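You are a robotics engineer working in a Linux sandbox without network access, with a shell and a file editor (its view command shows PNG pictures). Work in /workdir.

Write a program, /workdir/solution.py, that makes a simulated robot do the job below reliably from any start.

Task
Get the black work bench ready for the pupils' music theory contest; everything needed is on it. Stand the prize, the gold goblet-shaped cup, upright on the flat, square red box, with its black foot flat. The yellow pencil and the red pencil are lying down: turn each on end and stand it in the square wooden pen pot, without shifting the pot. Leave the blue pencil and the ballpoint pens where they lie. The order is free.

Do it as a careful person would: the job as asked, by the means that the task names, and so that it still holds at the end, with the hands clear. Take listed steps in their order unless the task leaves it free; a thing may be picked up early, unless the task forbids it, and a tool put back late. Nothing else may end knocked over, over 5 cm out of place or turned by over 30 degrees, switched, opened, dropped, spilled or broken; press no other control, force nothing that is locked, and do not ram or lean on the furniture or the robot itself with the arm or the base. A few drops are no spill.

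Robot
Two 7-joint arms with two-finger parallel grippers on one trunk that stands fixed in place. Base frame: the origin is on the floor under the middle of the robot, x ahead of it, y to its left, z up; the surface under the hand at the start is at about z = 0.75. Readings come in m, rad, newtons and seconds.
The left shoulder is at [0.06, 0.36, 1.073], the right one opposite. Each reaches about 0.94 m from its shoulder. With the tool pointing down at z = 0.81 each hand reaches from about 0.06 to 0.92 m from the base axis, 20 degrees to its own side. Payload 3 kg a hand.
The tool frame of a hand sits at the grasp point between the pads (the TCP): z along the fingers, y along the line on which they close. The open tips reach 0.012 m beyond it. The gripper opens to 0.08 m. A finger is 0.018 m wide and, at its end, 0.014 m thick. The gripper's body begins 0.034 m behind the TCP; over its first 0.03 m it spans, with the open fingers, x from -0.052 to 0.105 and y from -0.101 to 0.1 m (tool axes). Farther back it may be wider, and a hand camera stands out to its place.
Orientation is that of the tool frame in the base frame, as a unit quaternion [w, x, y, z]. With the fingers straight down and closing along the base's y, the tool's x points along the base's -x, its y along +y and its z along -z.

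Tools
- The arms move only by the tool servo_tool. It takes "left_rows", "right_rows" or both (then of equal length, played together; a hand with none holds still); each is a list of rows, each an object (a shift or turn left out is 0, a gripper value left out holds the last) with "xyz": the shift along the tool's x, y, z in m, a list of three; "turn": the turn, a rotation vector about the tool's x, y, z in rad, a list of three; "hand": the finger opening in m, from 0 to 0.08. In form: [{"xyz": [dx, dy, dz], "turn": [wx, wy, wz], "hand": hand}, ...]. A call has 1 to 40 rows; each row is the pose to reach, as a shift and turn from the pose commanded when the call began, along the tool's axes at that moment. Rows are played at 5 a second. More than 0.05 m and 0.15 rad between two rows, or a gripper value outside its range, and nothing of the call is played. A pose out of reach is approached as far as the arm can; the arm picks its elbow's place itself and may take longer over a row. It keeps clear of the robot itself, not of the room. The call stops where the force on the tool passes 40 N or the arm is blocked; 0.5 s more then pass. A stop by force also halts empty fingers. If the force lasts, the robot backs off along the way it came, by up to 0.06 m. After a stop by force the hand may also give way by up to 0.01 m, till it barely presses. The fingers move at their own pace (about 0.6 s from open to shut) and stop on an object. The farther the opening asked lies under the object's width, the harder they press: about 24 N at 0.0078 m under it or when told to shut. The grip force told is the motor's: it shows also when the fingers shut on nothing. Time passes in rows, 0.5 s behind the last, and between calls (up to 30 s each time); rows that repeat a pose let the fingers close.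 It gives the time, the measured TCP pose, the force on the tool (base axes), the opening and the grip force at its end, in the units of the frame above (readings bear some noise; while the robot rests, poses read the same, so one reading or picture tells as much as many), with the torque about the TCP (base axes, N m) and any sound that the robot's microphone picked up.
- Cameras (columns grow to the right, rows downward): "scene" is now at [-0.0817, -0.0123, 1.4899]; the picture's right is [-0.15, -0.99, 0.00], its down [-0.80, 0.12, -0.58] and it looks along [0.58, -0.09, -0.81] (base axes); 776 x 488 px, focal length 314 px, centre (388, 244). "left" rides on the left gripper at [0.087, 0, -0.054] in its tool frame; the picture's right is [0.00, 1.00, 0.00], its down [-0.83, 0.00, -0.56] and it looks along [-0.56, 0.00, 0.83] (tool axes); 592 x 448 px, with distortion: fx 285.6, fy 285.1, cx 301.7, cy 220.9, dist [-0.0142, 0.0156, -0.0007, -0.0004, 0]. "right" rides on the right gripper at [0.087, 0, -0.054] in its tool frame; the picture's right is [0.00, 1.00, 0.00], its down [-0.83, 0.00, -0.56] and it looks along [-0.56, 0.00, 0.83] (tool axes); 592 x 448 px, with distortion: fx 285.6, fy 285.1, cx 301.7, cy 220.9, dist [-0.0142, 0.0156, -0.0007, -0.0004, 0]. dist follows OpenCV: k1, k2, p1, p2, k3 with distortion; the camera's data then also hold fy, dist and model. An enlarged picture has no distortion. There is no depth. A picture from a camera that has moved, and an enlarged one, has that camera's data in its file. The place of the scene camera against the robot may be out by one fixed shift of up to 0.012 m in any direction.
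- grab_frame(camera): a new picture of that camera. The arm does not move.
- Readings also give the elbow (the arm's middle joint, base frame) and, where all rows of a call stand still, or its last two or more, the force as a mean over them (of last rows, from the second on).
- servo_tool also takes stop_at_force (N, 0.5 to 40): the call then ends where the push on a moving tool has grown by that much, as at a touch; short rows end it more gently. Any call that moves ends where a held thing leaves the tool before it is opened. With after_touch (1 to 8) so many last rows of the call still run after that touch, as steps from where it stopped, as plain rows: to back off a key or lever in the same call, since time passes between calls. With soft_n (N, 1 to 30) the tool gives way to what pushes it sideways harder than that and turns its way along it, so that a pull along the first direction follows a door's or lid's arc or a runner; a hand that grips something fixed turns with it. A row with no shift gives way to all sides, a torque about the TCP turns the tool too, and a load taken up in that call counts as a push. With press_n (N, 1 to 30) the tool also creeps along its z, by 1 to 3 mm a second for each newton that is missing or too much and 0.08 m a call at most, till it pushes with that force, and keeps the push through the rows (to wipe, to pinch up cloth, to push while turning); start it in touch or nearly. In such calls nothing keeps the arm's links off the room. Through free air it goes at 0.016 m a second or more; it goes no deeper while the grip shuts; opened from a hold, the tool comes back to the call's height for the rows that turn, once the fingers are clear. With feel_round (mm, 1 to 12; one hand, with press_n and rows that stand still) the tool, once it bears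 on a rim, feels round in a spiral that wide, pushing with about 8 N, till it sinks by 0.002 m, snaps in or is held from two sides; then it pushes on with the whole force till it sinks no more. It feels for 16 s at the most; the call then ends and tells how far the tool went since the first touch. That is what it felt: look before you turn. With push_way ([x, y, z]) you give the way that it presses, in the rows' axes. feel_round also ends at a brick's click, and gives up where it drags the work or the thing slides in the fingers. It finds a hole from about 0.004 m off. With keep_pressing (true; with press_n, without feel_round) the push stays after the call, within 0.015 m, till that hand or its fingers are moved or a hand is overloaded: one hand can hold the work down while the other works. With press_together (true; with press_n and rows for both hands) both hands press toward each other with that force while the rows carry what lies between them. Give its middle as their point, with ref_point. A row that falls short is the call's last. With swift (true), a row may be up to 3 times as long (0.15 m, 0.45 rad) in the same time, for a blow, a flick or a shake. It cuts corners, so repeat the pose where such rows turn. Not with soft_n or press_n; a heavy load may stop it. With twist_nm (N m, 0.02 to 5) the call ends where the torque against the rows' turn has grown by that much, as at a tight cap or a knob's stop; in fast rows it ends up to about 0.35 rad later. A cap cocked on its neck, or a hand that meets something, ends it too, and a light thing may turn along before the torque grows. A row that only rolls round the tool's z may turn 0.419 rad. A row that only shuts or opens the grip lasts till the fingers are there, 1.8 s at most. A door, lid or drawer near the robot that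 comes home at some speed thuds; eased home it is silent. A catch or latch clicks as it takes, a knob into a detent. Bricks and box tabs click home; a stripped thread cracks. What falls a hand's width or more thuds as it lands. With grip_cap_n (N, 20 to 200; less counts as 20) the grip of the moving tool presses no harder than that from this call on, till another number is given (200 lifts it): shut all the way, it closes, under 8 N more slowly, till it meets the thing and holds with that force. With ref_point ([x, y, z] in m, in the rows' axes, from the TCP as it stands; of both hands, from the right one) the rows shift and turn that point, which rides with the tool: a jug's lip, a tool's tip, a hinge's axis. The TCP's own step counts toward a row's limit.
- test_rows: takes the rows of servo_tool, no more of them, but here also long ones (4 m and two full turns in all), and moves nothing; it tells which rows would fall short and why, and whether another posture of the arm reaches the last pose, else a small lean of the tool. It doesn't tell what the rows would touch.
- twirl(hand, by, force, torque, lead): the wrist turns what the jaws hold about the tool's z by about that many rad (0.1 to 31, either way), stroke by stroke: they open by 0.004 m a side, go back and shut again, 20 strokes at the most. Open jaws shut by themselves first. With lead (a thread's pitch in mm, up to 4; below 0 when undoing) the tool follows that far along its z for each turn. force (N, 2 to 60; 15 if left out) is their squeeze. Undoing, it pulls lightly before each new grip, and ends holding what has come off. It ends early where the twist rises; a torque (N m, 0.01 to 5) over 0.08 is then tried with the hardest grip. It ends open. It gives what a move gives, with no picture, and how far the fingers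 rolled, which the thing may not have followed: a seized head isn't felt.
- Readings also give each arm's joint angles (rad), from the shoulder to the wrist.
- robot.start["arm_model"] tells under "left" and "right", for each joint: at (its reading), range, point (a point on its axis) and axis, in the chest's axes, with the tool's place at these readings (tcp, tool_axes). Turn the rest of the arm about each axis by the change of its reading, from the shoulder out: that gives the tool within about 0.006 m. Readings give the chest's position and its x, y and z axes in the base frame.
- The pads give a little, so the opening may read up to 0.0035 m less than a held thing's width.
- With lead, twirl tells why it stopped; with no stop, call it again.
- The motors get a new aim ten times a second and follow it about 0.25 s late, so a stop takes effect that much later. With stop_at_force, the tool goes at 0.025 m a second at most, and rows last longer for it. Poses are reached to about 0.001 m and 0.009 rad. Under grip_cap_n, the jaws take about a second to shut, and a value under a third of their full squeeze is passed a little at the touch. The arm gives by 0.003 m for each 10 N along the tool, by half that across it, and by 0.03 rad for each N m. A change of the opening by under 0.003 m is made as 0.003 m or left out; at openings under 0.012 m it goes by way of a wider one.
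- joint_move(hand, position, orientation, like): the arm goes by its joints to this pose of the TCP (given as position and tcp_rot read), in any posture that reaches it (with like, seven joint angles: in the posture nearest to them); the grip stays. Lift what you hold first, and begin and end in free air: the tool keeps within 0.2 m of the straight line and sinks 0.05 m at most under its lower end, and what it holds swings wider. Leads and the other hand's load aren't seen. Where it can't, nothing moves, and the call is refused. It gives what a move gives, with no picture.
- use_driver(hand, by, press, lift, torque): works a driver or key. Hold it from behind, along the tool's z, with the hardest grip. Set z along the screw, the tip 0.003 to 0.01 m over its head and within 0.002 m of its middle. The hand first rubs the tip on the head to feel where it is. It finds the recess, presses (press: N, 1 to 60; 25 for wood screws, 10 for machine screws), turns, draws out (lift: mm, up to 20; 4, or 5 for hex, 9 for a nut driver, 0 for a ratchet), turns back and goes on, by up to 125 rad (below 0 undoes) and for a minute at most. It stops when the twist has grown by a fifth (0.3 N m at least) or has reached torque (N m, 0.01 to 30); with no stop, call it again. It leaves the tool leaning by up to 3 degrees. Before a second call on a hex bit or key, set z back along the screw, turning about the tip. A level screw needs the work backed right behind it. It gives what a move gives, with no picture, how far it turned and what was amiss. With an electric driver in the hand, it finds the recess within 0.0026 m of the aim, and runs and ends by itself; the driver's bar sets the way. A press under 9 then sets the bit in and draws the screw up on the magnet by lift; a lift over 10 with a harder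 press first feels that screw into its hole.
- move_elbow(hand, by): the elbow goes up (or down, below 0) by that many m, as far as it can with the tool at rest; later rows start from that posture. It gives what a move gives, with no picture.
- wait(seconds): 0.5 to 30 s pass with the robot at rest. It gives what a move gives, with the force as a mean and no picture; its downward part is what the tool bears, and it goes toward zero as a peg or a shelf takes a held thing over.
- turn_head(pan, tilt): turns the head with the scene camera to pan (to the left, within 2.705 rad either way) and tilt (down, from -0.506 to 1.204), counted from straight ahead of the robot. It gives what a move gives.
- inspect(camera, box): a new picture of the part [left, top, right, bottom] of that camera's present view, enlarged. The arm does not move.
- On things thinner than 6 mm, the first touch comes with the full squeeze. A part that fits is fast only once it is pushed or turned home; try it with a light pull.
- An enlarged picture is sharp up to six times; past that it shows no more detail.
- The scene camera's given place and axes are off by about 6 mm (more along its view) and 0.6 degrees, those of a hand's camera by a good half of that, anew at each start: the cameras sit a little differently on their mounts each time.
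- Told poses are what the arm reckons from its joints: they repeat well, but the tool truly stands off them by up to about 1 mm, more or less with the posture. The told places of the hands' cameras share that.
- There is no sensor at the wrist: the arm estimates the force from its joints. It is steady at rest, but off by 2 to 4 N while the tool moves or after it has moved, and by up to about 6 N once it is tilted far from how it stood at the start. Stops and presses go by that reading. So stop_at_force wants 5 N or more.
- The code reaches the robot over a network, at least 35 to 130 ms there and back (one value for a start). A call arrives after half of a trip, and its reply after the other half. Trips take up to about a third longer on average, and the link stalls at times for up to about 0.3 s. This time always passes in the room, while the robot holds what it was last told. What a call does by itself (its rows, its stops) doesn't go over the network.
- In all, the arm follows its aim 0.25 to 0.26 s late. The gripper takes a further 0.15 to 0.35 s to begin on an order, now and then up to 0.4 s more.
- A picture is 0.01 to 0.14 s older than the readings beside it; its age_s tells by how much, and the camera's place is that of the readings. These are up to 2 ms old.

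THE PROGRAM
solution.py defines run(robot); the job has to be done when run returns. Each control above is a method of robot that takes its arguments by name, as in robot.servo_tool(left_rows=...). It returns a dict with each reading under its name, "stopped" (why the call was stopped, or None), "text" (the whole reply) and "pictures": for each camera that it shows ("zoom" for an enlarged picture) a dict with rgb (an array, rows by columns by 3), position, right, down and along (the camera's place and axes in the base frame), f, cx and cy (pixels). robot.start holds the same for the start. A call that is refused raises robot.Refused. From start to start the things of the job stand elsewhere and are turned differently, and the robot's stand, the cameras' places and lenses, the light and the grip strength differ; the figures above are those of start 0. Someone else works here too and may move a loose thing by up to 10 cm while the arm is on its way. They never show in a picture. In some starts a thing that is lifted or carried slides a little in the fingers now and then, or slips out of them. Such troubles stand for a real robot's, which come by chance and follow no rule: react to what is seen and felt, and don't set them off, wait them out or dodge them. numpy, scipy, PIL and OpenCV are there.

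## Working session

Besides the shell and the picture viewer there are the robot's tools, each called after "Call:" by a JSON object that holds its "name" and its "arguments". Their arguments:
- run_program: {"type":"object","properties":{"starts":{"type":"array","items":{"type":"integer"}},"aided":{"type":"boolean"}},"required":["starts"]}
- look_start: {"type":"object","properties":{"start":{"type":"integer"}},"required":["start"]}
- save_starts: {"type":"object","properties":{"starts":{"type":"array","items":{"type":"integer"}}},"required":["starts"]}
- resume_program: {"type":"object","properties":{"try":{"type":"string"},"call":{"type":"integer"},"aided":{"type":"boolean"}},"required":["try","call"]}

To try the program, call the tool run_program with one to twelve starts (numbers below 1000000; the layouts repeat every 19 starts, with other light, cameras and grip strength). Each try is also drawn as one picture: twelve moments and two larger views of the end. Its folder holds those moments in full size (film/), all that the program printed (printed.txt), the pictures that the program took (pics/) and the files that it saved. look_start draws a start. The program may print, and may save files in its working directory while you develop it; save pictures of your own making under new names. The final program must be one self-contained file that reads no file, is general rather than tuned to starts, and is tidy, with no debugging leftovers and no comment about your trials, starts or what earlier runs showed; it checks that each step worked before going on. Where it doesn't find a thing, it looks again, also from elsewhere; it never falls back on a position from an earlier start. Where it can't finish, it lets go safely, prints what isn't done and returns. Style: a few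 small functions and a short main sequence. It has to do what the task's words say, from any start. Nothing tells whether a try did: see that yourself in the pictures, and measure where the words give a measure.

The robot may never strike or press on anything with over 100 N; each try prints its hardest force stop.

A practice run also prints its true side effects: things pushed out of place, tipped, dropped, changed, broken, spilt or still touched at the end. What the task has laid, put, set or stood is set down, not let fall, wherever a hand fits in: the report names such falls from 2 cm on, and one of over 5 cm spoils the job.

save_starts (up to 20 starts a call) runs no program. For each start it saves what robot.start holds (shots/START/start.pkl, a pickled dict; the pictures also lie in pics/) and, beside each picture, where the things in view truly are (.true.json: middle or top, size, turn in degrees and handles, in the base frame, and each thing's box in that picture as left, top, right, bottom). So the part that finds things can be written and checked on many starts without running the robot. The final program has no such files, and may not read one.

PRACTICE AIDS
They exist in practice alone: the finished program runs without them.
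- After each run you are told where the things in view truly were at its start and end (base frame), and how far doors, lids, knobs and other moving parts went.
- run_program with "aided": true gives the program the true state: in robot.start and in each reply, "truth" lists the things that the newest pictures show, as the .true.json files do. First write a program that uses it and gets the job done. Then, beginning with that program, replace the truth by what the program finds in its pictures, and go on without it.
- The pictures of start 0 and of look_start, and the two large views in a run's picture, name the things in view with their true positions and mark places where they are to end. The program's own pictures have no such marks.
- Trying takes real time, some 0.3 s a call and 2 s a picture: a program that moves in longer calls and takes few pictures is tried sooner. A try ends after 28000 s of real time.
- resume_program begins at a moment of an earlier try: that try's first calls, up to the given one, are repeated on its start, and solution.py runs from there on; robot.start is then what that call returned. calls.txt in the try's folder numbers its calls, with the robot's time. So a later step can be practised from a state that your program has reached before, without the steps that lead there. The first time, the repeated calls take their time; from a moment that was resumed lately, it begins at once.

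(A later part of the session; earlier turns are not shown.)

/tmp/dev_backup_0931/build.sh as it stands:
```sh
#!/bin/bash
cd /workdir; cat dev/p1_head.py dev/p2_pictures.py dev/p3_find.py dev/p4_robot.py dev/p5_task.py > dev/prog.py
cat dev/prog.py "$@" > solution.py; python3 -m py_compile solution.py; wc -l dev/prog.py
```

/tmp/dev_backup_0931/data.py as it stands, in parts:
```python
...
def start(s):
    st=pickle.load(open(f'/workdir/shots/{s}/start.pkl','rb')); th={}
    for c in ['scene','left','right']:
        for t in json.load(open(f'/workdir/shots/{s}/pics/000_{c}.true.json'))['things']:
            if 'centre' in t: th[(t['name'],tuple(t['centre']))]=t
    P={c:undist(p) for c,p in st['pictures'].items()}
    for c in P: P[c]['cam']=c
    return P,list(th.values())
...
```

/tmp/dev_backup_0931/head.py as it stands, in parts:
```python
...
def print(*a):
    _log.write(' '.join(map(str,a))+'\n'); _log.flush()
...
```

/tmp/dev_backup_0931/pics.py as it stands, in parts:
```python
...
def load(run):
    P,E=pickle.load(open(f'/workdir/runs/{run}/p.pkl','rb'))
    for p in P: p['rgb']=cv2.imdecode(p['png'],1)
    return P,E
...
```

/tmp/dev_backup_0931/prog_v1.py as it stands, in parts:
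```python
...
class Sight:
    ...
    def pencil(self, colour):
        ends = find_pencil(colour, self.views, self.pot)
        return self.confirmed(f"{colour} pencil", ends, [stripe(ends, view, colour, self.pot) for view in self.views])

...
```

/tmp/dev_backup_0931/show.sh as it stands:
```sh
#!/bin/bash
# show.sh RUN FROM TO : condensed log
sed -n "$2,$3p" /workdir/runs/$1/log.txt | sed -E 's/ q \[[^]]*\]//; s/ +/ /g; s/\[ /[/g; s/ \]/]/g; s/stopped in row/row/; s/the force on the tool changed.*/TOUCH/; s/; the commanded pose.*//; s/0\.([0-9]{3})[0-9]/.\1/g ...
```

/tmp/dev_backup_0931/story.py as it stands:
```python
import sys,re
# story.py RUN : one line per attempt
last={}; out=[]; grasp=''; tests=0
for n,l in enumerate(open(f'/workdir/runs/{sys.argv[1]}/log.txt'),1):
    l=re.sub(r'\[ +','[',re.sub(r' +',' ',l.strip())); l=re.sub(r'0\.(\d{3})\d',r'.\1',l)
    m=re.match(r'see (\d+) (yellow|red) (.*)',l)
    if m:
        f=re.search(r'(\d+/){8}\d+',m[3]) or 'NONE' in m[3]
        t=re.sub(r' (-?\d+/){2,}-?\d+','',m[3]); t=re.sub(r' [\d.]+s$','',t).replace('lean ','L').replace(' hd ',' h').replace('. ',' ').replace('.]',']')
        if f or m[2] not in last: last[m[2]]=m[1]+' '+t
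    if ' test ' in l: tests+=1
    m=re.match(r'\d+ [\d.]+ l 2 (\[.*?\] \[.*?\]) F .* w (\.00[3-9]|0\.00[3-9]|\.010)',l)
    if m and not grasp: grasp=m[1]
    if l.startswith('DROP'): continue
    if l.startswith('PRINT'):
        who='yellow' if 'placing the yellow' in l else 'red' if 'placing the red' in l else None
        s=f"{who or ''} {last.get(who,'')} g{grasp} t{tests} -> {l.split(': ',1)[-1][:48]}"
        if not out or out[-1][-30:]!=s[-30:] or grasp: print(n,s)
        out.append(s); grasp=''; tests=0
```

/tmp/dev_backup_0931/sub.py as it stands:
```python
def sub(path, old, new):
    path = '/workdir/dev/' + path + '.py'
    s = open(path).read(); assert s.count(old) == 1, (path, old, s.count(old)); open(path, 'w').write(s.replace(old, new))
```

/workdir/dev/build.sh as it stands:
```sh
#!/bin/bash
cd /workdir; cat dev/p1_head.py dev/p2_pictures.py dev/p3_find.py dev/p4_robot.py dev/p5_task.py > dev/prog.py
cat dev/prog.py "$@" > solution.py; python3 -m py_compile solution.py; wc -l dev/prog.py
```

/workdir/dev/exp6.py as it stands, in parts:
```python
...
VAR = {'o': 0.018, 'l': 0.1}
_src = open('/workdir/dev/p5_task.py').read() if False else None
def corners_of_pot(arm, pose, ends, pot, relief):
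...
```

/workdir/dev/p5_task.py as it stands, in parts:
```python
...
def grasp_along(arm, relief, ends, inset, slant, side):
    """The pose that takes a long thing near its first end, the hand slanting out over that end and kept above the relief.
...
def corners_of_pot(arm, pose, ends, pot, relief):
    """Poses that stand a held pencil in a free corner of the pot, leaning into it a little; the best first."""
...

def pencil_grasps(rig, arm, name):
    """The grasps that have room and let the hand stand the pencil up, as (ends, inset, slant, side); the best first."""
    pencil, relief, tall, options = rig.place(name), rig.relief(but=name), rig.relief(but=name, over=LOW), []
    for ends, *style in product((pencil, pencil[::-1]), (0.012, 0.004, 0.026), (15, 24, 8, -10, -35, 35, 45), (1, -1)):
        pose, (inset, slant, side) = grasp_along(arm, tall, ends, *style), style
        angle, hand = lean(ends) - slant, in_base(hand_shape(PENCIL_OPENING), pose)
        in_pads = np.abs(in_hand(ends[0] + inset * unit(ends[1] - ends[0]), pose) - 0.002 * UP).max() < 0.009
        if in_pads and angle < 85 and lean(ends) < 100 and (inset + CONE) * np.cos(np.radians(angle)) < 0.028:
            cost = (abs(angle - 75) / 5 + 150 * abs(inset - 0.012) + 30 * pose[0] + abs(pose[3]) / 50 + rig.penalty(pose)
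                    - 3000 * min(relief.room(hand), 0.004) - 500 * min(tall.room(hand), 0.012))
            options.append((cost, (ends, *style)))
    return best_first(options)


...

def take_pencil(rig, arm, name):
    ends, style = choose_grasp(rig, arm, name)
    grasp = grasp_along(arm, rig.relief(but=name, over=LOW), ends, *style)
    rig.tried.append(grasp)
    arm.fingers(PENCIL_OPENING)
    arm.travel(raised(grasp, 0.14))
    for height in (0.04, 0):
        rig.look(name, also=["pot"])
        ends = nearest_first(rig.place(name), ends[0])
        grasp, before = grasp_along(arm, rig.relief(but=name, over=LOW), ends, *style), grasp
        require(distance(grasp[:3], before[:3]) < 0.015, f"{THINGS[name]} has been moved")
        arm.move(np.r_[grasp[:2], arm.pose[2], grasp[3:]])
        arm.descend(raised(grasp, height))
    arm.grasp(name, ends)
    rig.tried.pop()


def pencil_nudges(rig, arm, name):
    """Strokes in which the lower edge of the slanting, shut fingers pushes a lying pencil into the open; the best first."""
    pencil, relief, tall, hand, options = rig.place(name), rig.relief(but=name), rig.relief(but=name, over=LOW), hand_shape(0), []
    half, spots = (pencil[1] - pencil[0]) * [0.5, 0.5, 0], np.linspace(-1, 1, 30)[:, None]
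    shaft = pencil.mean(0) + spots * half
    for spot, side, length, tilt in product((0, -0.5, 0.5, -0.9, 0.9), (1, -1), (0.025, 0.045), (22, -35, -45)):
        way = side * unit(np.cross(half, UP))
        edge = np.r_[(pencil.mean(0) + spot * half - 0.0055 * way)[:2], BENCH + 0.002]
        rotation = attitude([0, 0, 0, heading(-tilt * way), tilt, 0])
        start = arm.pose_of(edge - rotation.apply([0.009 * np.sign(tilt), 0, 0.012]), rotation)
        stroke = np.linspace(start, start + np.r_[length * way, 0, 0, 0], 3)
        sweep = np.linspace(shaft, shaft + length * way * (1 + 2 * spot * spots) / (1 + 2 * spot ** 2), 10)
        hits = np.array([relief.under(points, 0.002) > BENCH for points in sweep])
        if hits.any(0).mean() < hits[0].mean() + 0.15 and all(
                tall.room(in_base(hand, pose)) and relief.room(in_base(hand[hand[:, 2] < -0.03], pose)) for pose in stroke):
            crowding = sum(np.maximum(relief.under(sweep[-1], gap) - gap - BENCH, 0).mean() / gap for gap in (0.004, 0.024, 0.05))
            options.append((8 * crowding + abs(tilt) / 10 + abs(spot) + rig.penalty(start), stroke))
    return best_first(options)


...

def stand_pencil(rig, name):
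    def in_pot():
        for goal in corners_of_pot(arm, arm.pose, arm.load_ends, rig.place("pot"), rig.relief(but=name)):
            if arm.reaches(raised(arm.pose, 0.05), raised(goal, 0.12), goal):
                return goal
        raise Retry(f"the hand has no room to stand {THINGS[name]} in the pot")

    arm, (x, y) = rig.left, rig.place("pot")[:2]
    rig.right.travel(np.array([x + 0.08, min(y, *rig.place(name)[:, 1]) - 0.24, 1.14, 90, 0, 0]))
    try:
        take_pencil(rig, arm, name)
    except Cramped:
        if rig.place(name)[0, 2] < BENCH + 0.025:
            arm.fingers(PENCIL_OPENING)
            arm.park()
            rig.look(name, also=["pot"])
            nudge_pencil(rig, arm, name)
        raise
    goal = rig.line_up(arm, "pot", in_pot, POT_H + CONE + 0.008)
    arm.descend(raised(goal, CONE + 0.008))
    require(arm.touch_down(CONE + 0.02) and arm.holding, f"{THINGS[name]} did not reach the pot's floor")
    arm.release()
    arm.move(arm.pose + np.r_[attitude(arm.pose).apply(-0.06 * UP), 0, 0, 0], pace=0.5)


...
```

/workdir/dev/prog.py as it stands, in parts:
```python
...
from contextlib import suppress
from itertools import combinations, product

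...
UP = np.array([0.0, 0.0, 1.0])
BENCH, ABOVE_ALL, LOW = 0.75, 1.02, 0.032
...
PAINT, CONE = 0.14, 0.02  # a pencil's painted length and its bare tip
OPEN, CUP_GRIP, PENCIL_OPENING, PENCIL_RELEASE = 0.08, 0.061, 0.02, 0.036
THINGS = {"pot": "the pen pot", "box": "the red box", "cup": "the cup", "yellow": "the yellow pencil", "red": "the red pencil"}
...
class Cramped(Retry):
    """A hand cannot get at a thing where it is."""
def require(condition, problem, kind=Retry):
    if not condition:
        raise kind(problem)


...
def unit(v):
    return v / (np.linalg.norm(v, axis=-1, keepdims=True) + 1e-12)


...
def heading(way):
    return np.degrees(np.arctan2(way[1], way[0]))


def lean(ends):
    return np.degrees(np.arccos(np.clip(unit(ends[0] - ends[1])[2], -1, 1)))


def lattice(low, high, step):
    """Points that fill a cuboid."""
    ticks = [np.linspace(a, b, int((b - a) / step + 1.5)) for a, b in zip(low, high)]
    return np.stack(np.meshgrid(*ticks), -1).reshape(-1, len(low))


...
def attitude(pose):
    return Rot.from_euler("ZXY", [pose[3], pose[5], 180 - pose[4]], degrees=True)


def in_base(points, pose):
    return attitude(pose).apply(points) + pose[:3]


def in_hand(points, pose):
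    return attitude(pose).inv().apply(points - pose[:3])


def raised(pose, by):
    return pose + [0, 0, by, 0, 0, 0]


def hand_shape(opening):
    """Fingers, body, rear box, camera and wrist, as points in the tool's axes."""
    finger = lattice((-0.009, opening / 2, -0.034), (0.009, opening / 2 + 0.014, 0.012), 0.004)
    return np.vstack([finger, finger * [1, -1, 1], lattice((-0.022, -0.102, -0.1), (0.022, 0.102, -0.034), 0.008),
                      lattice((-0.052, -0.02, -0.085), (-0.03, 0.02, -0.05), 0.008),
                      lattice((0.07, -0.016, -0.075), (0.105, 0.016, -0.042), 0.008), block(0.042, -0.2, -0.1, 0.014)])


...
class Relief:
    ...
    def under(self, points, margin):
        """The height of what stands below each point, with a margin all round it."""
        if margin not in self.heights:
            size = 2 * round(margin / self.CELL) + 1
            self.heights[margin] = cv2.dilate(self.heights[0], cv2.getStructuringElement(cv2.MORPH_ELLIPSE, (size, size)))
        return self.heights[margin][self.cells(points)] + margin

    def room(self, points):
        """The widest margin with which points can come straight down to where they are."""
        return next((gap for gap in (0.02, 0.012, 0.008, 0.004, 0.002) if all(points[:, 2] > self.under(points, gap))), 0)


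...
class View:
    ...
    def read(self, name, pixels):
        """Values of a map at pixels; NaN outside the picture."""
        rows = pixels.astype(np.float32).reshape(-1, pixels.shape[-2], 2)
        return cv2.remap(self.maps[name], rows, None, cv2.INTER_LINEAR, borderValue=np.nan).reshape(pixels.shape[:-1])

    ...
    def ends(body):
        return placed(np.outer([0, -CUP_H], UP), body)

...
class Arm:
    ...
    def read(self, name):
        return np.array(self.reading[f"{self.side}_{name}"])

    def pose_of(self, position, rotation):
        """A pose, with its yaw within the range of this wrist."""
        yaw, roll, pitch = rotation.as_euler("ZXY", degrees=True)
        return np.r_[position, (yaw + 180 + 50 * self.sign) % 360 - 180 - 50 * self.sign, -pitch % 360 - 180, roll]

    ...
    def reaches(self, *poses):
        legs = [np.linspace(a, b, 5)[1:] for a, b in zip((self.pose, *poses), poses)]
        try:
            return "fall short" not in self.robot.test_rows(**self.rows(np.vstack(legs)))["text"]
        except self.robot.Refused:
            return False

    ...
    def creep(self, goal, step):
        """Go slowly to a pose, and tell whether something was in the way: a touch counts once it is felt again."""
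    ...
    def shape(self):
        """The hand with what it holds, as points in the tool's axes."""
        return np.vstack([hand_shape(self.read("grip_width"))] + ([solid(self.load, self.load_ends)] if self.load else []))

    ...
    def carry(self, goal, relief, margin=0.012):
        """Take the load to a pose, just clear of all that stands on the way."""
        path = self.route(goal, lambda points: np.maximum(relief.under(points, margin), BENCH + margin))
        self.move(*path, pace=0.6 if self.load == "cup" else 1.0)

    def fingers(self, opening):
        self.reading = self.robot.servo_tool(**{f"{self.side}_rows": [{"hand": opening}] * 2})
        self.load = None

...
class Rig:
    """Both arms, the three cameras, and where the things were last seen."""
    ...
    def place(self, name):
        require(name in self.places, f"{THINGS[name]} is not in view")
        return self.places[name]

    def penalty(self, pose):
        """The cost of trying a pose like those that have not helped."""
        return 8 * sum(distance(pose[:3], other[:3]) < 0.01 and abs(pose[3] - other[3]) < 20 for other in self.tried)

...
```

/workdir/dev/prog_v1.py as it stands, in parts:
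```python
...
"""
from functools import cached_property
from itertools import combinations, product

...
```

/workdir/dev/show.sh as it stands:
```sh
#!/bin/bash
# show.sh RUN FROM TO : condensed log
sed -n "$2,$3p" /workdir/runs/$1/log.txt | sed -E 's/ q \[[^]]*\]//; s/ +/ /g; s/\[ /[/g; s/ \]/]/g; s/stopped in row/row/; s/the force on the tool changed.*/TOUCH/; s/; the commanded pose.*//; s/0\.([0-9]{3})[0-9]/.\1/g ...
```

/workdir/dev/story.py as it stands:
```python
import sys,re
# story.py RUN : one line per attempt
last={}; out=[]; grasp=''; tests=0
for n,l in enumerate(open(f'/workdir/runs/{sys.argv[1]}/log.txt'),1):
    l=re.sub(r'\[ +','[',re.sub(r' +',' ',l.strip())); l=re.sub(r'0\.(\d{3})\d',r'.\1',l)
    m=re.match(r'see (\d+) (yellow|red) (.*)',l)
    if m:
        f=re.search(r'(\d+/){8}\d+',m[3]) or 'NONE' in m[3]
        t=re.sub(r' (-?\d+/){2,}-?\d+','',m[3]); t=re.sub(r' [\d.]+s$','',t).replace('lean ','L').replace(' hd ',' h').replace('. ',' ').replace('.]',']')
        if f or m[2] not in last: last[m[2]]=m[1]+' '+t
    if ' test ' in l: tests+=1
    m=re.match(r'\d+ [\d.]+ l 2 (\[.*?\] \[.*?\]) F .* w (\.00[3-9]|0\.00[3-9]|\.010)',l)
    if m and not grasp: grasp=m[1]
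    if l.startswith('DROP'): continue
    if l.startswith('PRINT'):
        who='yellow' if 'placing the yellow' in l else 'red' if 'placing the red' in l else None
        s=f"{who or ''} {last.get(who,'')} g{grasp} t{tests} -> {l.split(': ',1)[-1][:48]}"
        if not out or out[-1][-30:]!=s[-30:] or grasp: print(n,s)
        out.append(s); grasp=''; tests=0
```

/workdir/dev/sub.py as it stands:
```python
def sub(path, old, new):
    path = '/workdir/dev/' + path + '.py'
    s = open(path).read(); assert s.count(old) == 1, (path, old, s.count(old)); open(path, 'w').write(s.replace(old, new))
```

Call:
{"name": "run_program", "arguments": {"starts": [25,35], "aided": true}}

```text
start 25: the program ran to its end; ended at 767 s after 639 calls; force stops 1, the hardest at 40 N; side effects: none; picture: runs/023_start25/film.png
truly, at the start (base frame, m): cup trophy middle [0.559, -0.191, 0.85], turned 151.0 degrees; medal box middle [0.667, -0.356, 0.767], turned 124.0 degrees; pencil middle [0.81, 0.252, 0.754], turned -6.0 degrees; pencil middle [0.81, 0.217, 0.754], turned -2.0 degrees; pen pot middle [0.64, 0.13, 0.795], turned 0.0 degrees
truly, at the end (base frame, m): cup trophy middle [0.559, -0.191, 0.85], turned 151.0 degrees; medal box middle [0.667, -0.356, 0.767], turned 124.0 degrees; pencil middle [0.815, 0.243, 0.754], turned -16.0 degrees; pencil middle [0.735, 0.197, 0.754], turned 132.0 degrees; label printer power key middle [0.774, -0.394, 0.776], slid to -0.0 (shut 0.0, open 0.003); label printer clear key middle [0.774, -0.44, 0.776], slid to -0.0 (shut 0.0, open 0.003); label printer letter z key middle [0.799, -0.392, 0.776], slid to -0.0 (shut 0.0, open 0.003); label printer letter x key middle [0.799, -0.409, 0.776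], slid to -0.0 (shut 0.0, open 0.003); label printer letter c key middle [0.799, -0.426, 0.776], slid to -0.0 (shut 0.0, open 0.003); label printer letter a key middle [0.817, -0.387, 0.776], slid to -0.0 (shut 0.0, open 0.003); label printer letter v key middle [0.799, -0.443, 0.776], slid to -0.0 (shut 0.0, open 0.003); label printer letter s key middle [0.817, -0.404, 0.776], slid to -0.0 (shut 0.0, open 0.003); label printer letter d key middle [0.817, -0.421, 0.776], slid to -0.0 (shut 0.0, open 0.003); label printer letter b key middle [0.799, -0.46, 0.776], slid to -0.0 (shut 0.0, open 0.003); label printer letter f key middle [0.817, -0.438, 0.776], slid to -0.0 (shut 0.0, open 0.003); label printer letter q key middle [0.835, -0.382, 0.776], slid to -0.0 (shut 0.0, open 0.003)
truly, parts that move: label printer power key slides from 0 (shut) to 3 (open) mm: -0 at the start, -0 to -0 on the way, -0 at the end; label printer clear key slides from 0 (shut) to 3 (open) mm: -0 at the start, -0 to -0 on the way, -0 at the end; label printer letter z key slides from 0 (shut) to 3 (open) mm: -0 at the start, -0 to -0 on the way, -0 at the end; label printer letter x key slides from 0 (shut) to 3 (open) mm: -0 at the start, -0 to -0 on the way, -0 at the end; label printer letter c key slides from 0 (shut) to 3 (open) mm: -0 at the start, -0 to -0 on the way, -0 at the end; label printer letter a key slides from 0 (shut) to 3 (open) mm: -0 at the start, -0 to -0 on the way, -0 at the end; label printer letter v key slides from 0 (shut) to 3 (open) mm: -0 at the start, -0 to -0 on the way, -0 at the end; label printer letter s key slides from 0 (shut) to 3 (open) mm: -0 at the start, -0 to -0 on the way, -0 at the end

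start 35: the program ran to its end; ended at 512 s after 272 calls; force stops 0; side effects: none; picture: runs/023_start35/film.png
truly, at the start (base frame, m): cup trophy middle [0.41, -0.208, 0.85], turned -38.0 degrees; medal box middle [0.57, -0.372, 0.767], turned 92.0 degrees; pencil middle [0.71, 0.202, 0.754], turned -6.0 degrees; pen pot top [0.54, 0.08, 0.755], turned 0.0 degrees; pencil middle [0.71, 0.167, 0.754], turned -2.0 degrees; pen pot middle [0.54, 0.08, 0.795], turned 0.0 degrees; pencil middle [0.71, 0.132, 0.754], turned 2.0 degrees; air conditioner remote battery cover middle [0.654, -0.01, 0.78], turned to 0.0 degrees (shut 0.0, open 115.0); air conditioner remote cooler key middle [0.702, 0.006, 0.774], slid to -0.0 (shut 0.0, open 0.003); air conditioner remote warmer key middle [0.726, 0.006, 0.774], slid to -0.0 (shut 0.0, open 0.003); air conditioner remote timer key middle [0.702, -0.026, 0.774], slid to -0.0 (shut 0.0, open 0.003); air conditioner remote power key middle [0.75, 0.006, 0.774], slid to -0.0 (shut 0.0, open 0.003); air conditioner remote middle [0.72, -0.01, 0.761], turned -90.0 degrees; air conditioner remote swing key middle [0.726, -0.026, 0.774], slid to -0.0 (shut 0.0, open 0.003); mobile phone home key middle [0.666, -0.307, 0.759], slid to -0.0 (shut 0.0, open 0.001); battery tester test key middle [0.663, -0.17, 0.774], slid to -0.0 (shut 0.0, open 0.003)
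truly, at the end (base frame, m): cup trophy middle [0.41, -0.208, 0.85], turned -38.0 degrees; medal box middle [0.57, -0.372, 0.767], turned 92.0 degrees; pencil middle [0.71, 0.202, 0.754], turned -6.0 degrees; pen pot top [0.54, 0.08, 0.755], turned 0.0 degrees; pencil middle [0.573, 0.113, 0.835], turned -136.0 degrees; label printer power key middle [0.674, -0.444, 0.776], slid to -0.0 (shut 0.0, open 0.003); label printer letter z key middle [0.699, -0.442, 0.776], slid to -0.0 (shut 0.0, open 0.003); label printer letter a key middle [0.717, -0.437, 0.776], slid to -0.0 (shut 0.0, open 0.003); label printer letter q key middle [0.735, -0.432, 0.776], slid to -0.0 (shut 0.0, open 0.003); label printer letter w key middle [0.735, -0.449, 0.776], slid to -0.0 (shut 0.0, open 0.003); mobile phone home key middle [0.666, -0.307, 0.759], slid to -0.0 (shut 0.0, open 0.001); label printer clear key middle [0.674, -0.49, 0.776], slid to -0.0 (shut 0.0, open 0.003); mobile phone middle [0.73, -0.3, 0.754], turned -84.0 degrees; label printer battery cover middle [0.801, -0.455, 0.782], turned to 0.0 degrees (shut 0.0, open 115.0); battery tester test key middle [0.663, -0.17, 0.774], slid to -0.0 (shut 0.0, open 0.003); label printer middle [0.762, -0.51, 0.771], turned -90.0 degrees
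truly, parts that move: air conditioner remote battery cover turns from 0 (shut) to 115 (open) degrees: 0 at the start, 0 to 0 on the way, 0 at the end; air conditioner remote cooler key slides from 0 (shut) to 3 (open) mm: -0 at the start, -0 to -0 on the way, -0 at the end; air conditioner remote warmer key slides from 0 (shut) to 3 (open) mm: -0 at the start, -0 to -0 on the way, -0 at the end; air conditioner remote timer key slides from 0 (shut) to 3 (open) mm: -0 at the start, -0 to -0 on the way, -0 at the end; air conditioner remote power key slides from 0 (shut) to 3 (open) mm: -0 at the start, -0 to -0 on the way, -0 at the end; air conditioner remote swing key slides from 0 (shut) to 3 (open) mm: -0 at the start, -0 to -0 on the way, -0 at the end; mobile phone home key slides from 0 (shut) to 1 (open) mm: -0 at the start, -0 to -0 on the way, -0 at the end; battery tester test key slides from 0 (shut) to 3 (open) mm: -0 at the start, -0 to -0 on the way, -0 at the end
```

```bash
cd /workdir && for r in 023_start25 023_start35; do echo == $r; python3 dev/story.py $r | cut -c1-190; grep TRUTH runs/$r/log.txt | uniq; done
```

```text
== 023_start25
59 red 8 [0.82 .217 .753] L90 h-2 ERR [10 0 -0] -2/30 g[.761 .219 .764] [-182.6 -14.9 -0.2] t24 -> laid 0.175 0.068 2
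107 red 23 [0.814 0.198 .754] L90 h2 ERR [9 1 0] 2/30 g t5 -> something is in the way of the left hand
174 red 41 [.815 .221 .754] L90 h3 ERR [11 1 0] 3/30 g[.755 .218 .763] [-177.6 -7.9 -0.1] t29 -> laid 0.058 0.044 -45
217 red 56 [.696 .174 .753] L90 h-45 ERR [-7 6 -0] 135/30 g t12 -> no grasp on the red pencil has room and is in re
617   g t0 -> the red pencil
TRUTH l(0.810 0.252 0.754 -6) l(0.810 0.217 0.754 -2) t(0.640 0.130 0.795 0) l(0.810 0.182 0.754 2)
TRUTH l(0.810 0.252 0.754 -6) l(0.805 0.197 0.754 2) t(0.640 0.130 0.795 0) l(0.810 0.182 0.754 2)
TRUTH l(0.810 0.252 0.754 -6) l(0.804 0.220 0.754 3) t(0.640 0.130 0.795 0) l(0.810 0.186 0.754 2)
TRUTH l(0.810 0.252 0.754 -6) l(0.703 0.168 0.754 135) t(0.640 0.130 0.795 0) l(0.810 0.186 0.754 2)
TRUTH l(0.810 0.252 0.754 -6) l(0.729 0.191 0.754 128) t(0.640 0.130 0.795 0) l(0.815 0.189 0.754 -2)
TRUTH l(0.810 0.252 0.754 -6) l(0.738 0.198 0.754 116) t(0.640 0.130 0.795 0) l(0.822 0.192 0.754 -5)
TRUTH l(0.816 0.253 0.754 -8) l(0.749 0.204 0.754 106) t(0.640 0.130 0.795 0) l(0.832 0.193 0.754 -9)
TRUTH l(0.815 0.243 0.754 -16) l(0.727 0.195 0.754 113) t(0.640 0.130 0.795 0) l(0.832 0.193 0.754 -9)
TRUTH l(0.815 0.243 0.754 -16) l(0.747 0.205 0.754 119) t(0.640 0.130 0.795 0) l(0.832 0.193 0.754 -9)
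TRUTH l(0.815 0.243 0.754 -16) l(0.735 0.197 0.754 132) t(0.640 0.130 0.795 0) l(0.832 0.193 0.754 -9)
== 023_start35
43 red 8 [.720 .166 .754] L90 h-2 ERR [11 -0 0] -2/30 g[.663 .169 .764] [-2.8 14.9 0. ] t6 -> laid 0.175 0.068 2
89 red 23 [.713 .147 .753] L90 h2 ERR [11 1 -0] 2/30 g t4 -> something is in the way of the left hand
132 red 41 [.713 0.172 0.754 ] L90 h3 ERR [11 1 -0] 3/30 g[.654 0.17 .763] [2.5 8. 0.1] t6 -> laid 0.058 0.044 -45
171 red 56 [.598 0.122 .753] L90 h-45 ERR [8 -7 -0] -45/30 g[.645 .074 .764] [-44.9 -24.2 0.1] t4 -> laid -0.05 0.05 45
200 red 77 NONE g t2 -> the red pencil is not in view
256   g[.537 0.177 0.765 ] [44.9 -45. -0.2] t4 -> PRINT All in place.
TRUTH l(0.710 0.202 0.754 -6) l(0.710 0.167 0.754 -2) t(0.540 0.080 0.795 0) l(0.710 0.132 0.754 2)
TRUTH l(0.710 0.202 0.754 -6) l(0.703 0.147 0.754 2) t(0.540 0.080 0.795 0) l(0.710 0.132 0.754 2)
TRUTH l(0.710 0.202 0.754 -6) l(0.702 0.171 0.754 3) t(0.540 0.080 0.795 0) l(0.710 0.135 0.754 2)
TRUTH l(0.710 0.202 0.754 -6) l(0.591 0.129 0.754 -45) t(0.540 0.080 0.795 0) l(0.710 0.135 0.754 2)
TRUTH l(0.710 0.202 0.754 -6) l(0.497 0.137 0.754 -135) t(0.540 0.080 0.795 0) l(0.710 0.135 0.754 2)
TRUTH l(0.710 0.202 0.754 -6) l(0.573 0.113 0.835 -136)
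```

```bash
cd /workdir && grep -n "force stop\|40 N\|passe" runs/023_start25/log.txt | cut -c1-250 | head; grep -n "" runs/023_start25/calls.txt | grep -i "stop\|force" | head -5 | cut -c1-250; grep -v TOUCH runs/023_start25/log.txt | grep -n "stopped" | grep -v "changed" | cut -c1-330
```

```text
163:174 252.3 l 10 [0.7542 0.2183 0.7636] [-178.    -7.9   -0.1] F [-1.2, -0.2, 0.8] w 0.02 0.1 q [-2.4 -1.   2.5  1.6  0.8  0.7 -3.3] 7 stopped in row 10 (left hand): the force on the tool passed its limit at 40 N (the readings are from after the 
163:174 252.3 l 10 [0.7542 0.2183 0.7636] [-178.    -7.9   -0.1] F [-1.2, -0.2, 0.8] w 0.02 0.1 q [-2.4 -1.   2.5  1.6  0.8  0.7 -3.3] 7 stopped in row 10 (left hand): the force on the tool passed its limit at 40 N (the readings are from after the 
```

```bash
cd /workdir && dev/show.sh 023_start25 150 168 | grep -v test | cut -c1-200; sed -n 163p runs/023_start25/log.txt | cut -c150-; for r in 015_start2{0,1,2,3,4,5}; do grep -E " l [0-9]+ \[.* 0\.76[0-9]* *\].* w 0\.0(19|2)" runs/$r/log.txt | sed -E 's/ q \[[^]]*\]//; s/ +/ /g' | cut -c1-150; done
```

```text
163 235.7 l 2 [.659 .360 1.1286] [-90. 5.2 0.2] F [0.1, 0.3, -0.8] w 0.02 0.0 
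164 240.1 l 19 [.757 .218 .902] [-177.1 -8. -0.1] F [-1.9, 0.3, -0.3] w 0.02 0.0 
 see 44 red [.814 .220 .754] lean 90 hd 3 159/139/146 ERR [10. 1. 1.] 3/30 0.3s
 see 44 pot [.639 0.13 0.795] yaw 179.8 79/58/54 ERR [-1. 0. 0.] 0/0 0.1s
168 242.4 l 3 [.756 .218 .902] [-177.1 -8. -0.1] F [-1.1, 0.4, -0.5] w 0.02 0.0 
169 247.2 l 21 [.756 .218 .803] [-177.5 -8. 0.4] F [-0.9, -0.6, 0.3] w 0.02 0.1 7 
 see 47 red [.812 .220 0.756] lean 89 hd -178 71/133/88 ERR [9. 0. 2.] 3/30 0.3s
 see 47 pot [.639 .130 0.795] yaw 180.3 78/19/54 ERR [-1. 0. 0.] 0/0 0.1s
173 249.4 l 3 [0.755 .216 .803] [-177.6 -8. -0.1] F [-0.5, -0.4, 0.5] w 0.02 0.1 
174 252.3 l 10 [.754 .218 .763] [-178. -7.9 -0.1] F [-1.2, -0.2, 0.8] w 0.02 0.1 7 row 10 (left hand): the force on the tool passed its limit at 40 N (the readings are fr
175 253.3 l 2 [.755 .218 .763] [-177.6 -7.9 -0.1] F [-1.7, 0.8, 0.3] w 0.02 0.1 7 
176 254.9 l 2 [.755 .218 .763] [-177.6 -7.9 -0.1] F [-1.5, 0.7, -0.3] w .006 36.7 
0 (left hand): the force on the tool passed its limit at 40 N (the readings are from after the 
69 114.2 l 9 [0.7132 0.2573 0.7642] [-6.2 15.2 0. ] F [-0.2, 0.2, 2.0] w 0.0199 0.4 7 
105 169.1 l 9 [0.7139 0.2194 0.7638] [-2.6 8.1 -0. ] F [-0.8, -0.5, -0.5] w 0.0199 0.1 7 
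68 109.3 l 10 [0.7146 0.158 0.7644] [-6.7 15. 0.1] F [-1.1, 1.4, 3.3] w 0.0198 0.2 7 
103 162.2 l 9 [0.7147 0.1205 0.7636] [-2.9 7.5 -0. ] F [-0.5, 0.4, 1.4] w 0.0198 0.1 7 
103 175.9 l 9 [0.7147 0.1202 0.7642] [-3.2 14.9 -0. ] F [0.2, -1.0, 0.1] w 0.0198 0.1 7 
144 249.7 l 10 [0.6521 0.2025 0.7637] [-7. 15. -0.4] F [1.0, -1.9, -0.6] w 0.0201 0.0 7 
193 306.3 l 10 [0.7018 0.1085 0.7686] [ 7. 15.4 -0.3] F [-1.0, -1.1, -0.2] w 0.0201 0.1 7 
244 374.8 l 10 [0.7118 0.11 0.7657] [-173.1 -15.2 0. ] F [0.4, -0.9, 1.2] w 0.0201 0.0 7 
90 112.8 l 9 [0.7616 0.2562 0.7642] [-186. -15. 0.] F [-0.3, -0.5, 0.7] w 0.0196 0.0 7 
126 164.5 l 10 [0.7644 0.2192 0.7637] [-2.6 7.9 0.1] F [0.5, -1.1, 2.3] w 0.0201 0.1 7 
69 110.0 l 9 [0.715 0.2083 0.7645] [-6.3 15. 0.1] F [0.0, -1.1, 0.8] w 0.0203 0.1 7 
103 161.7 l 9 [0.7138 0.169 0.7636] [-2.8 8.1 -0. ] F [1.8, 0.5, -0.4] w 0.0198 0.0 7 
88 114.3 l 10 [0.7569 0.2556 0.764 ] [-185.9 -14.9 0.2] F [0.0, 1.3, 1.3] w 0.0205 0.7 7 
124 167.5 l 10 [0.7663 0.2207 0.7637] [-1.8 8.3 0. ] F [-2.0, 0.2, 2.6] w 0.0198 0.1 7 
```

```bash
cd /workdir && python3 - <<'EOF'
import sys; sys.path.insert(0,'/workdir/dev')
from sub import sub
s=open('/workdir/dev/p5_task.py').read()
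a=s.index('def pencil_grasps'); b=s.index('def take_pencil')
new='''def pencil_grasps(rig, arm, pencil, relief, tall):
    """The grasps that have room and let the hand stand a pencil up, as (cost, (ends, inset, slant, side))."""
    shape = hand_shape(PENCIL_OPENING)
    for ends, *style in product((pencil, pencil[::-1]), (0.012, 0.004, 0.026), (15, 24, 8, -10, -35, 35, 45), (1, -1)):
        pose, (inset, slant, side) = grasp_along(arm, tall, ends, *style), style
        angle, hand = lean(ends) - slant, in_base(shape, pose)
        in_pads = np.abs(in_hand(ends[0] + inset * unit(ends[1] - ends[0]), pose) - 0.002 * UP).max() < 0.009
        if in_pads and angle < 85 and lean(ends) < 100 and (inset + CONE) * np.cos(np.radians(angle)) < 0.028:
            yield (abs(angle - 75) / 5 + 150 * abs(inset - 0.012) + 30 * pose[0] + abs(pose[3]) / 50 + rig.penalty(pose)
                   - 3000 * min(relief.room(hand), 0.004) - 500 * min(tall.room(hand), 0.012)), (ends, *style)


def choose_grasp(rig, arm, name):
    """The best grasp from which the arm also reaches the pot."""
    relief, tall = rig.relief(but=name), rig.relief(but=name, over=LOW)
    for ends, *style in best_first(pencil_grasps(rig, arm, rig.place(name), relief, tall)):
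        pose = grasp_along(arm, tall, ends, *style)
        way = [raised(pose, 0.25), pose]
        if arm.reaches(*way):
            for goal in corners_of_pot(arm, pose, in_hand(ends, pose), rig.place("pot"), relief)[:3]:
                if arm.reaches(*way, raised(pose, 0.05), raised(goal, 0.12), goal):
                    return ends, style
    raise Cramped(f"no grasp on {THINGS[name]} has room and is in reach")


'''
s=s[:a]+new+s[b:]
a=s.index('def pencil_nudges'); b=s.index('def stand_pencil')
new='''def strokes(arm, pencil):
    """Ways to push a lying pencil with the shut fingers: aslant at an end, or sideways with their lower edge.

    Each is the hand's poses and the places through which the pencil goes."""
    half, spots = (pencil[1] - pencil[0]) * [0.5, 0.5, 0], np.linspace(-1, 1, 30)[:, None]
    along, shaft = unit(half), pencil.mean(0) + spots * half
    styles = [*product((0, -0.8, 0.8), (22, -35, -45), [0]), *product((-1.07, 1.07), [0], (-90, 90))]
    for (spot, tilt, turn), across, length in product(styles, np.outer([1, -1], np.cross(along, UP)), (0.025, 0.045)):
        way, run_up = (across, 0.0055) if tilt else (unit(across - np.sign(spot) * along), 0.035)
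        rotation = attitude([0, 0, 0, heading(-way if tilt > 0 else way) + turn, tilt, 0])
        edge = np.r_[(pencil.mean(0) + spot * half)[:2], BENCH + 0.002] - rotation.apply([0.009 * np.sign(tilt), 0, 0.012])
        poses = arm.pose_of(edge, rotation) + np.outer(np.linspace(-run_up, length - 0.01, 8), np.r_[way, 0, 0, 0])
        shift = (way @ along) * along + (way @ across) * across * (1 + 1.5 * spot * spots) / (1 + 1.5 * spot ** 2)
        yield poses, np.linspace(shaft, shaft + length * shift, 10)


def nudge_pencil(rig, arm, name):
    """Push a pencil to where it is best to grasp, without sweeping it or the hand into anything."""
    relief, tall, hand, options = rig.relief(but=name), rig.relief(but=name, over=LOW), hand_shape(0), []
    for poses, sweep in strokes(arm, rig.place(name)):
        hits = np.array([relief.under(shaft, 0.004) > BENCH for shaft in sweep])
        upper = hand[hand[:, 2] < (-0.03 if abs(poses[0, 4]) > 1 else 1)]
        if hits.any(0).mean() < hits[0].mean() + 0.1 and all(
                tall.room(in_base(hand, pose)) and relief.room(in_base(upper, pose)) for pose in poses):
            grasps = pencil_grasps(rig, arm, sweep[-1, [0, -1]], relief, tall)
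            options.append((min((cost for cost, _ in grasps), default=50) + abs(poses[0, 4]) / 20 + rig.penalty(poses[0]), poses))
    for start, *_, end in best_first(options):
        if arm.reaches(raised(start, 0.06), start, end):
            rig.tried.append(start)
            arm.carry(raised(start, 0.06), rig.relief(), margin=0.03)
            arm.fingers(0.0)
            arm.creep(start, 0.003)
            require(arm.pose[2] < start[2] + 0.006, f"the fingers cannot get beside {THINGS[name]}")
            arm.creep(arm.pose + end - start, 0.003)
            return


'''
open('/workdir/dev/p5_task.py','w').write(s[:a]+new+s[b:])
sub('p1_head','def hand_shape(opening):','@cache\ndef hand_shape(opening):')
sub('p1_head','from itertools','from functools import cache\nfrom itertools')
sub('p4_robot','hand_shape(self.read("grip_width"))','hand_shape(float(self.read("grip_width")))')
EOF
cat > /tmp/t.py <<'EOF'
import sys; sys.path.insert(0,'/workdir/dev')
src=''.join(open(f'/workdir/dev/{f}.py').read() for f in ('p1_head','p2_pictures','p3_find','p4_robot','p5_task'))
exec(src)
import pickle,time
np.set_printoptions(precision=3,suppress=True,linewidth=200)
class R: start=pickle.load(open('/workdir/shots/0/start.pkl','rb')); turn_head=lambda s,**k:0
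rig=Rig(R()); arm=rig.left
pot=np.array([.64,.13,.75,0,0,0])
rig.clutter=np.vstack([lattice((.73,.178,.76),(.89,.186,.76),.002),lattice((.70,.015,.78),(.85,.065,.78),.002)])
_bf=best_first
def best_first(o):
    o=sorted(o,key=lambda p:p[0]); print('  n',len(o))
    for c,s in o[:3]: print('    %.1f'%c,s[0,:2],s[-1,:2],s[0,3:5].round())
    return []
for c,L,h in (([.691,.173,.7535],90,-47),([.705,.167,.7535],90,-46),([.725,.195,.7535],90,-52),([.815,.198,.7535],90,2),([.82,.191,.7535],90,0),([.64,.178,.7535],90,0),([.688,.13,.7535],90,90),([.592,.13,.7535],90,90),([.64,.082,.7535],90,0)):
    d=np.array([np.sin(np.radians(L))*np.cos(np.radians(h)),np.sin(np.radians(L))*np.sin(np.radians(h)),np.cos(np.radians(L))])
    rig.places={'pot':pot,'red':np.array(c)+np.outer([.07,-.07],d)}
    rel=rig.relief(but='red'); tall=rig.relief(but='red',over=LOW)
    gs=sorted(pencil_grasps(rig,arm,rig.place('red'),rel,tall),key=lambda p:p[0])
    print(c,h,'grasps',len(gs),[(round(k,1),g[1:],grasp_along(arm,tall,*g)[[0,1,3]]) for k,g in gs[:2]])
    t=time.time(); nudge_pencil(rig,arm,'red'); print('  %.1fs'%(time.time()-t))
EOF
python3 --version; python3 /tmp/t.py
```

```text
Python 3.13.15
[0.691, 0.173, 0.7535] -47 grasps 8 [(np.float64(15.1), (0.004, 35, -1), array([   0.646,    0.221, -227.   ])), (np.float64(15.1), (0.004, 45, -1), array([   0.646,    0.221, -227.   ]))]
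  n 9
    5.7 [0.648 0.21 ] [0.678 0.237] [ 43. -35.]
    6.2 [0.65  0.212] [0.68  0.239] [ 43. -45.]
    6.2 [0.741 0.083] [0.743 0.153] [-182.    0.]
  0.4s
[0.705, 0.167, 0.7535] -46 grasps 12 [(np.float64(12.4), (0.004, 24, -1), array([  0.751,   0.12 , -46.   ])), (np.float64(13.6), (0.004, 8, 1), array([   0.751,    0.12 , -226.   ]))]
  n 4
    6.5 [0.664 0.205] [0.693 0.233] [ 44. -45.]
    10.5 [0.74  0.123] [0.754 0.137] [ 44. -35.]
    11.0 [0.741 0.124] [0.756 0.139] [ 44. -45.]
  0.2s
[0.725, 0.195, 0.7535] -52 grasps 9 [(np.float64(10.3), (0.004, 35, -1), array([  0.684,   0.247, 128.   ])), (np.float64(10.6), (0.004, 24, 1), array([  0.684,   0.247, -52.   ]))]
  n 7
    5.7 [0.683 0.233] [0.699 0.246] [-142.   22.]
    6.3 [0.686 0.235] [0.702 0.248] [ 38. -35.]
    6.3 [0.683 0.233] [0.715 0.258] [-142.   22.]
  0.3s
[0.815, 0.198, 0.7535] 2 grasps 37 [(np.float64(20.2), (0.012, 15, -1), array([0.873, 0.2  , 2.   ])), (np.float64(21.6), (0.012, 8, -1), array([0.873, 0.2  , 2.   ]))]
  n 18
    5.8 [0.815 0.189] [0.814 0.229] [-88.  22.]
    6.5 [0.815 0.192] [0.814 0.232] [ 92. -35.]
    7.0 [0.815 0.195] [0.814 0.235] [ 92. -45.]
  0.7s
[0.82, 0.191, 0.7535] 0 grasps 37 [(np.float64(20.3), (0.012, 15, -1), array([0.878, 0.191, 0.   ])), (np.float64(21.7), (0.012, 8, -1), array([0.878, 0.191, 0.   ]))]
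  n 6
    6.0 [0.82  0.182] [0.82  0.202] [-90.  22.]
    6.0 [0.82  0.182] [0.82  0.222] [-90.  22.]
    6.6 [0.82  0.185] [0.82  0.206] [ 90. -35.]
  0.3s
[0.64, 0.178, 0.7535] 0 grasps 2 [(np.float64(14.0), (0.004, 45, -1), array([   0.574,    0.178, -180.   ])), (np.float64(20.4), (0.004, 45, -1), array([0.706, 0.178, 0.   ]))]
  n 0
  0.1s
[0.688, 0.13, 0.7535] 90 grasps 2 [(np.float64(15.6), (0.004, 45, -1), array([ 0.688,  0.196, 90.   ])), (np.float64(27.6), (0.004, 45, -1), array([  0.688,   0.064, -90.   ]))]
  n 0
  0.1s
[0.592, 0.13, 0.7535] 90 grasps 2 [(np.float64(12.8), (0.004, 45, -1), array([ 0.592,  0.196, 90.   ])), (np.float64(12.8), (0.004, 45, -1), array([  0.592,   0.064, -90.   ]))]
  n 0
  0.1s
[0.64, 0.082, 0.7535] 0 grasps 2 [(np.float64(14.0), (0.004, 45, -1), array([   0.574,    0.082, -180.   ])), (np.float64(26.4), (0.004, 45, -1), array([0.706, 0.082, 0.   ]))]
  n 0
  0.1s
```

```bash
cd /workdir && python3 - <<'EOF'
import sys; sys.path.insert(0,'/workdir/dev')
from sub import sub
sub('p5_task','(0, -0.8, 0.8)','(0, -0.9, 0.9)')
sub('p5_task','hits[0].mean() + 0.1 and','hits[0].mean() + 0.15 and')
sub('drop2','[(0.175, 0.068, 2, 0.772), (0.058, 0.044, -45, 0.85), (0.054, 0.0, -90, 0.85)]','[(0.058, 0.044, -45, 0.85), (0.054, 0.0, -90, 0.85), (0.0, -0.056, 0, 0.85)]')
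sub('drop2','[(0.175, 0.068, 2, 0.772), (0.058, 0.044, -45, 0.85), (-0.05, 0.05, 45, 0.85)]','[(0.054, 0.0, -90, 0.85), (0.05, 0.052, -45, 0.85), (0.175, 0.062, 2, 0.772)]')
EOF
python3 /tmp/t.py | grep -v "^  [0-9]" | cut -c1-90; dev/build.sh dev/wrap.py dev/drop2.py
```

```text
[0.691, 0.173, 0.7535] -47 grasps 8 [(np.float64(15.1), (0.004, 35, -1), array([   0.646, 
  n 11
    5.6 [0.644 0.215] [0.673 0.243] [ 43. -35.]
    6.1 [0.646 0.217] [0.675 0.244] [ 43. -45.]
    6.2 [0.741 0.083] [0.743 0.153] [-182.    0.]
[0.705, 0.167, 0.7535] -46 grasps 12 [(np.float64(12.4), (0.004, 24, -1), array([  0.751, 
  n 6
    6.5 [0.659 0.21 ] [0.688 0.238] [ 44. -45.]
    11.3 [0.744 0.118] [0.759 0.132] [ 44. -35.]
    11.8 [0.746 0.119] [0.761 0.134] [ 44. -45.]
[0.725, 0.195, 0.7535] -52 grasps 9 [(np.float64(10.3), (0.004, 35, -1), array([  0.684,  
  n 14
    5.6 [0.679 0.239] [0.695 0.252] [-142.   22.]
    6.3 [0.679 0.239] [0.711 0.264] [-142.   22.]
    6.3 [0.681 0.241] [0.698 0.254] [ 38. -35.]
[0.815, 0.198, 0.7535] 2 grasps 37 [(np.float64(20.2), (0.012, 15, -1), array([0.873, 0.2 
  n 18
    5.8 [0.815 0.189] [0.814 0.229] [-88.  22.]
    6.5 [0.815 0.192] [0.814 0.232] [ 92. -35.]
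    7.0 [0.815 0.195] [0.814 0.235] [ 92. -45.]
[0.82, 0.191, 0.7535] 0 grasps 37 [(np.float64(20.3), (0.012, 15, -1), array([0.878, 0.191
  n 16
    6.0 [0.82  0.182] [0.82  0.202] [-90.  22.]
    6.0 [0.82  0.182] [0.82  0.222] [-90.  22.]
    6.6 [0.82  0.185] [0.82  0.206] [ 90. -35.]
[0.64, 0.178, 0.7535] 0 grasps 2 [(np.float64(14.0), (0.004, 45, -1), array([   0.574,    
  n 4
    2.1 [0.577 0.175] [0.577 0.215] [ 90. -45.]
    8.4 [0.703 0.175] [0.703 0.215] [ 90. -45.]
    8.7 [0.577 0.175] [0.577 0.195] [ 90. -45.]
[0.688, 0.13, 0.7535] 90 grasps 2 [(np.float64(15.6), (0.004, 45, -1), array([ 0.688,  0.1
  n 2
    20.4 [0.685 0.193] [0.725 0.193] [  0. -45.]
    25.9 [0.685 0.193] [0.705 0.193] [  0. -45.]
[0.592, 0.13, 0.7535] 90 grasps 2 [(np.float64(12.8), (0.004, 45, -1), array([ 0.592,  0.1
  n 4
    2.1 [0.595 0.193] [0.555 0.193] [-180.  -45.]
    2.1 [0.595 0.067] [0.555 0.067] [-180.  -45.]
    8.6 [0.595 0.067] [0.575 0.067] [-180.  -45.]
[0.64, 0.082, 0.7535] 0 grasps 2 [(np.float64(14.0), (0.004, 45, -1), array([   0.574,    
  n 2
    2.1 [0.577 0.085] [0.577 0.045] [-90. -45.]
    8.7 [0.577 0.085] [0.577 0.065] [-90. -45.]
885 dev/prog.py
```

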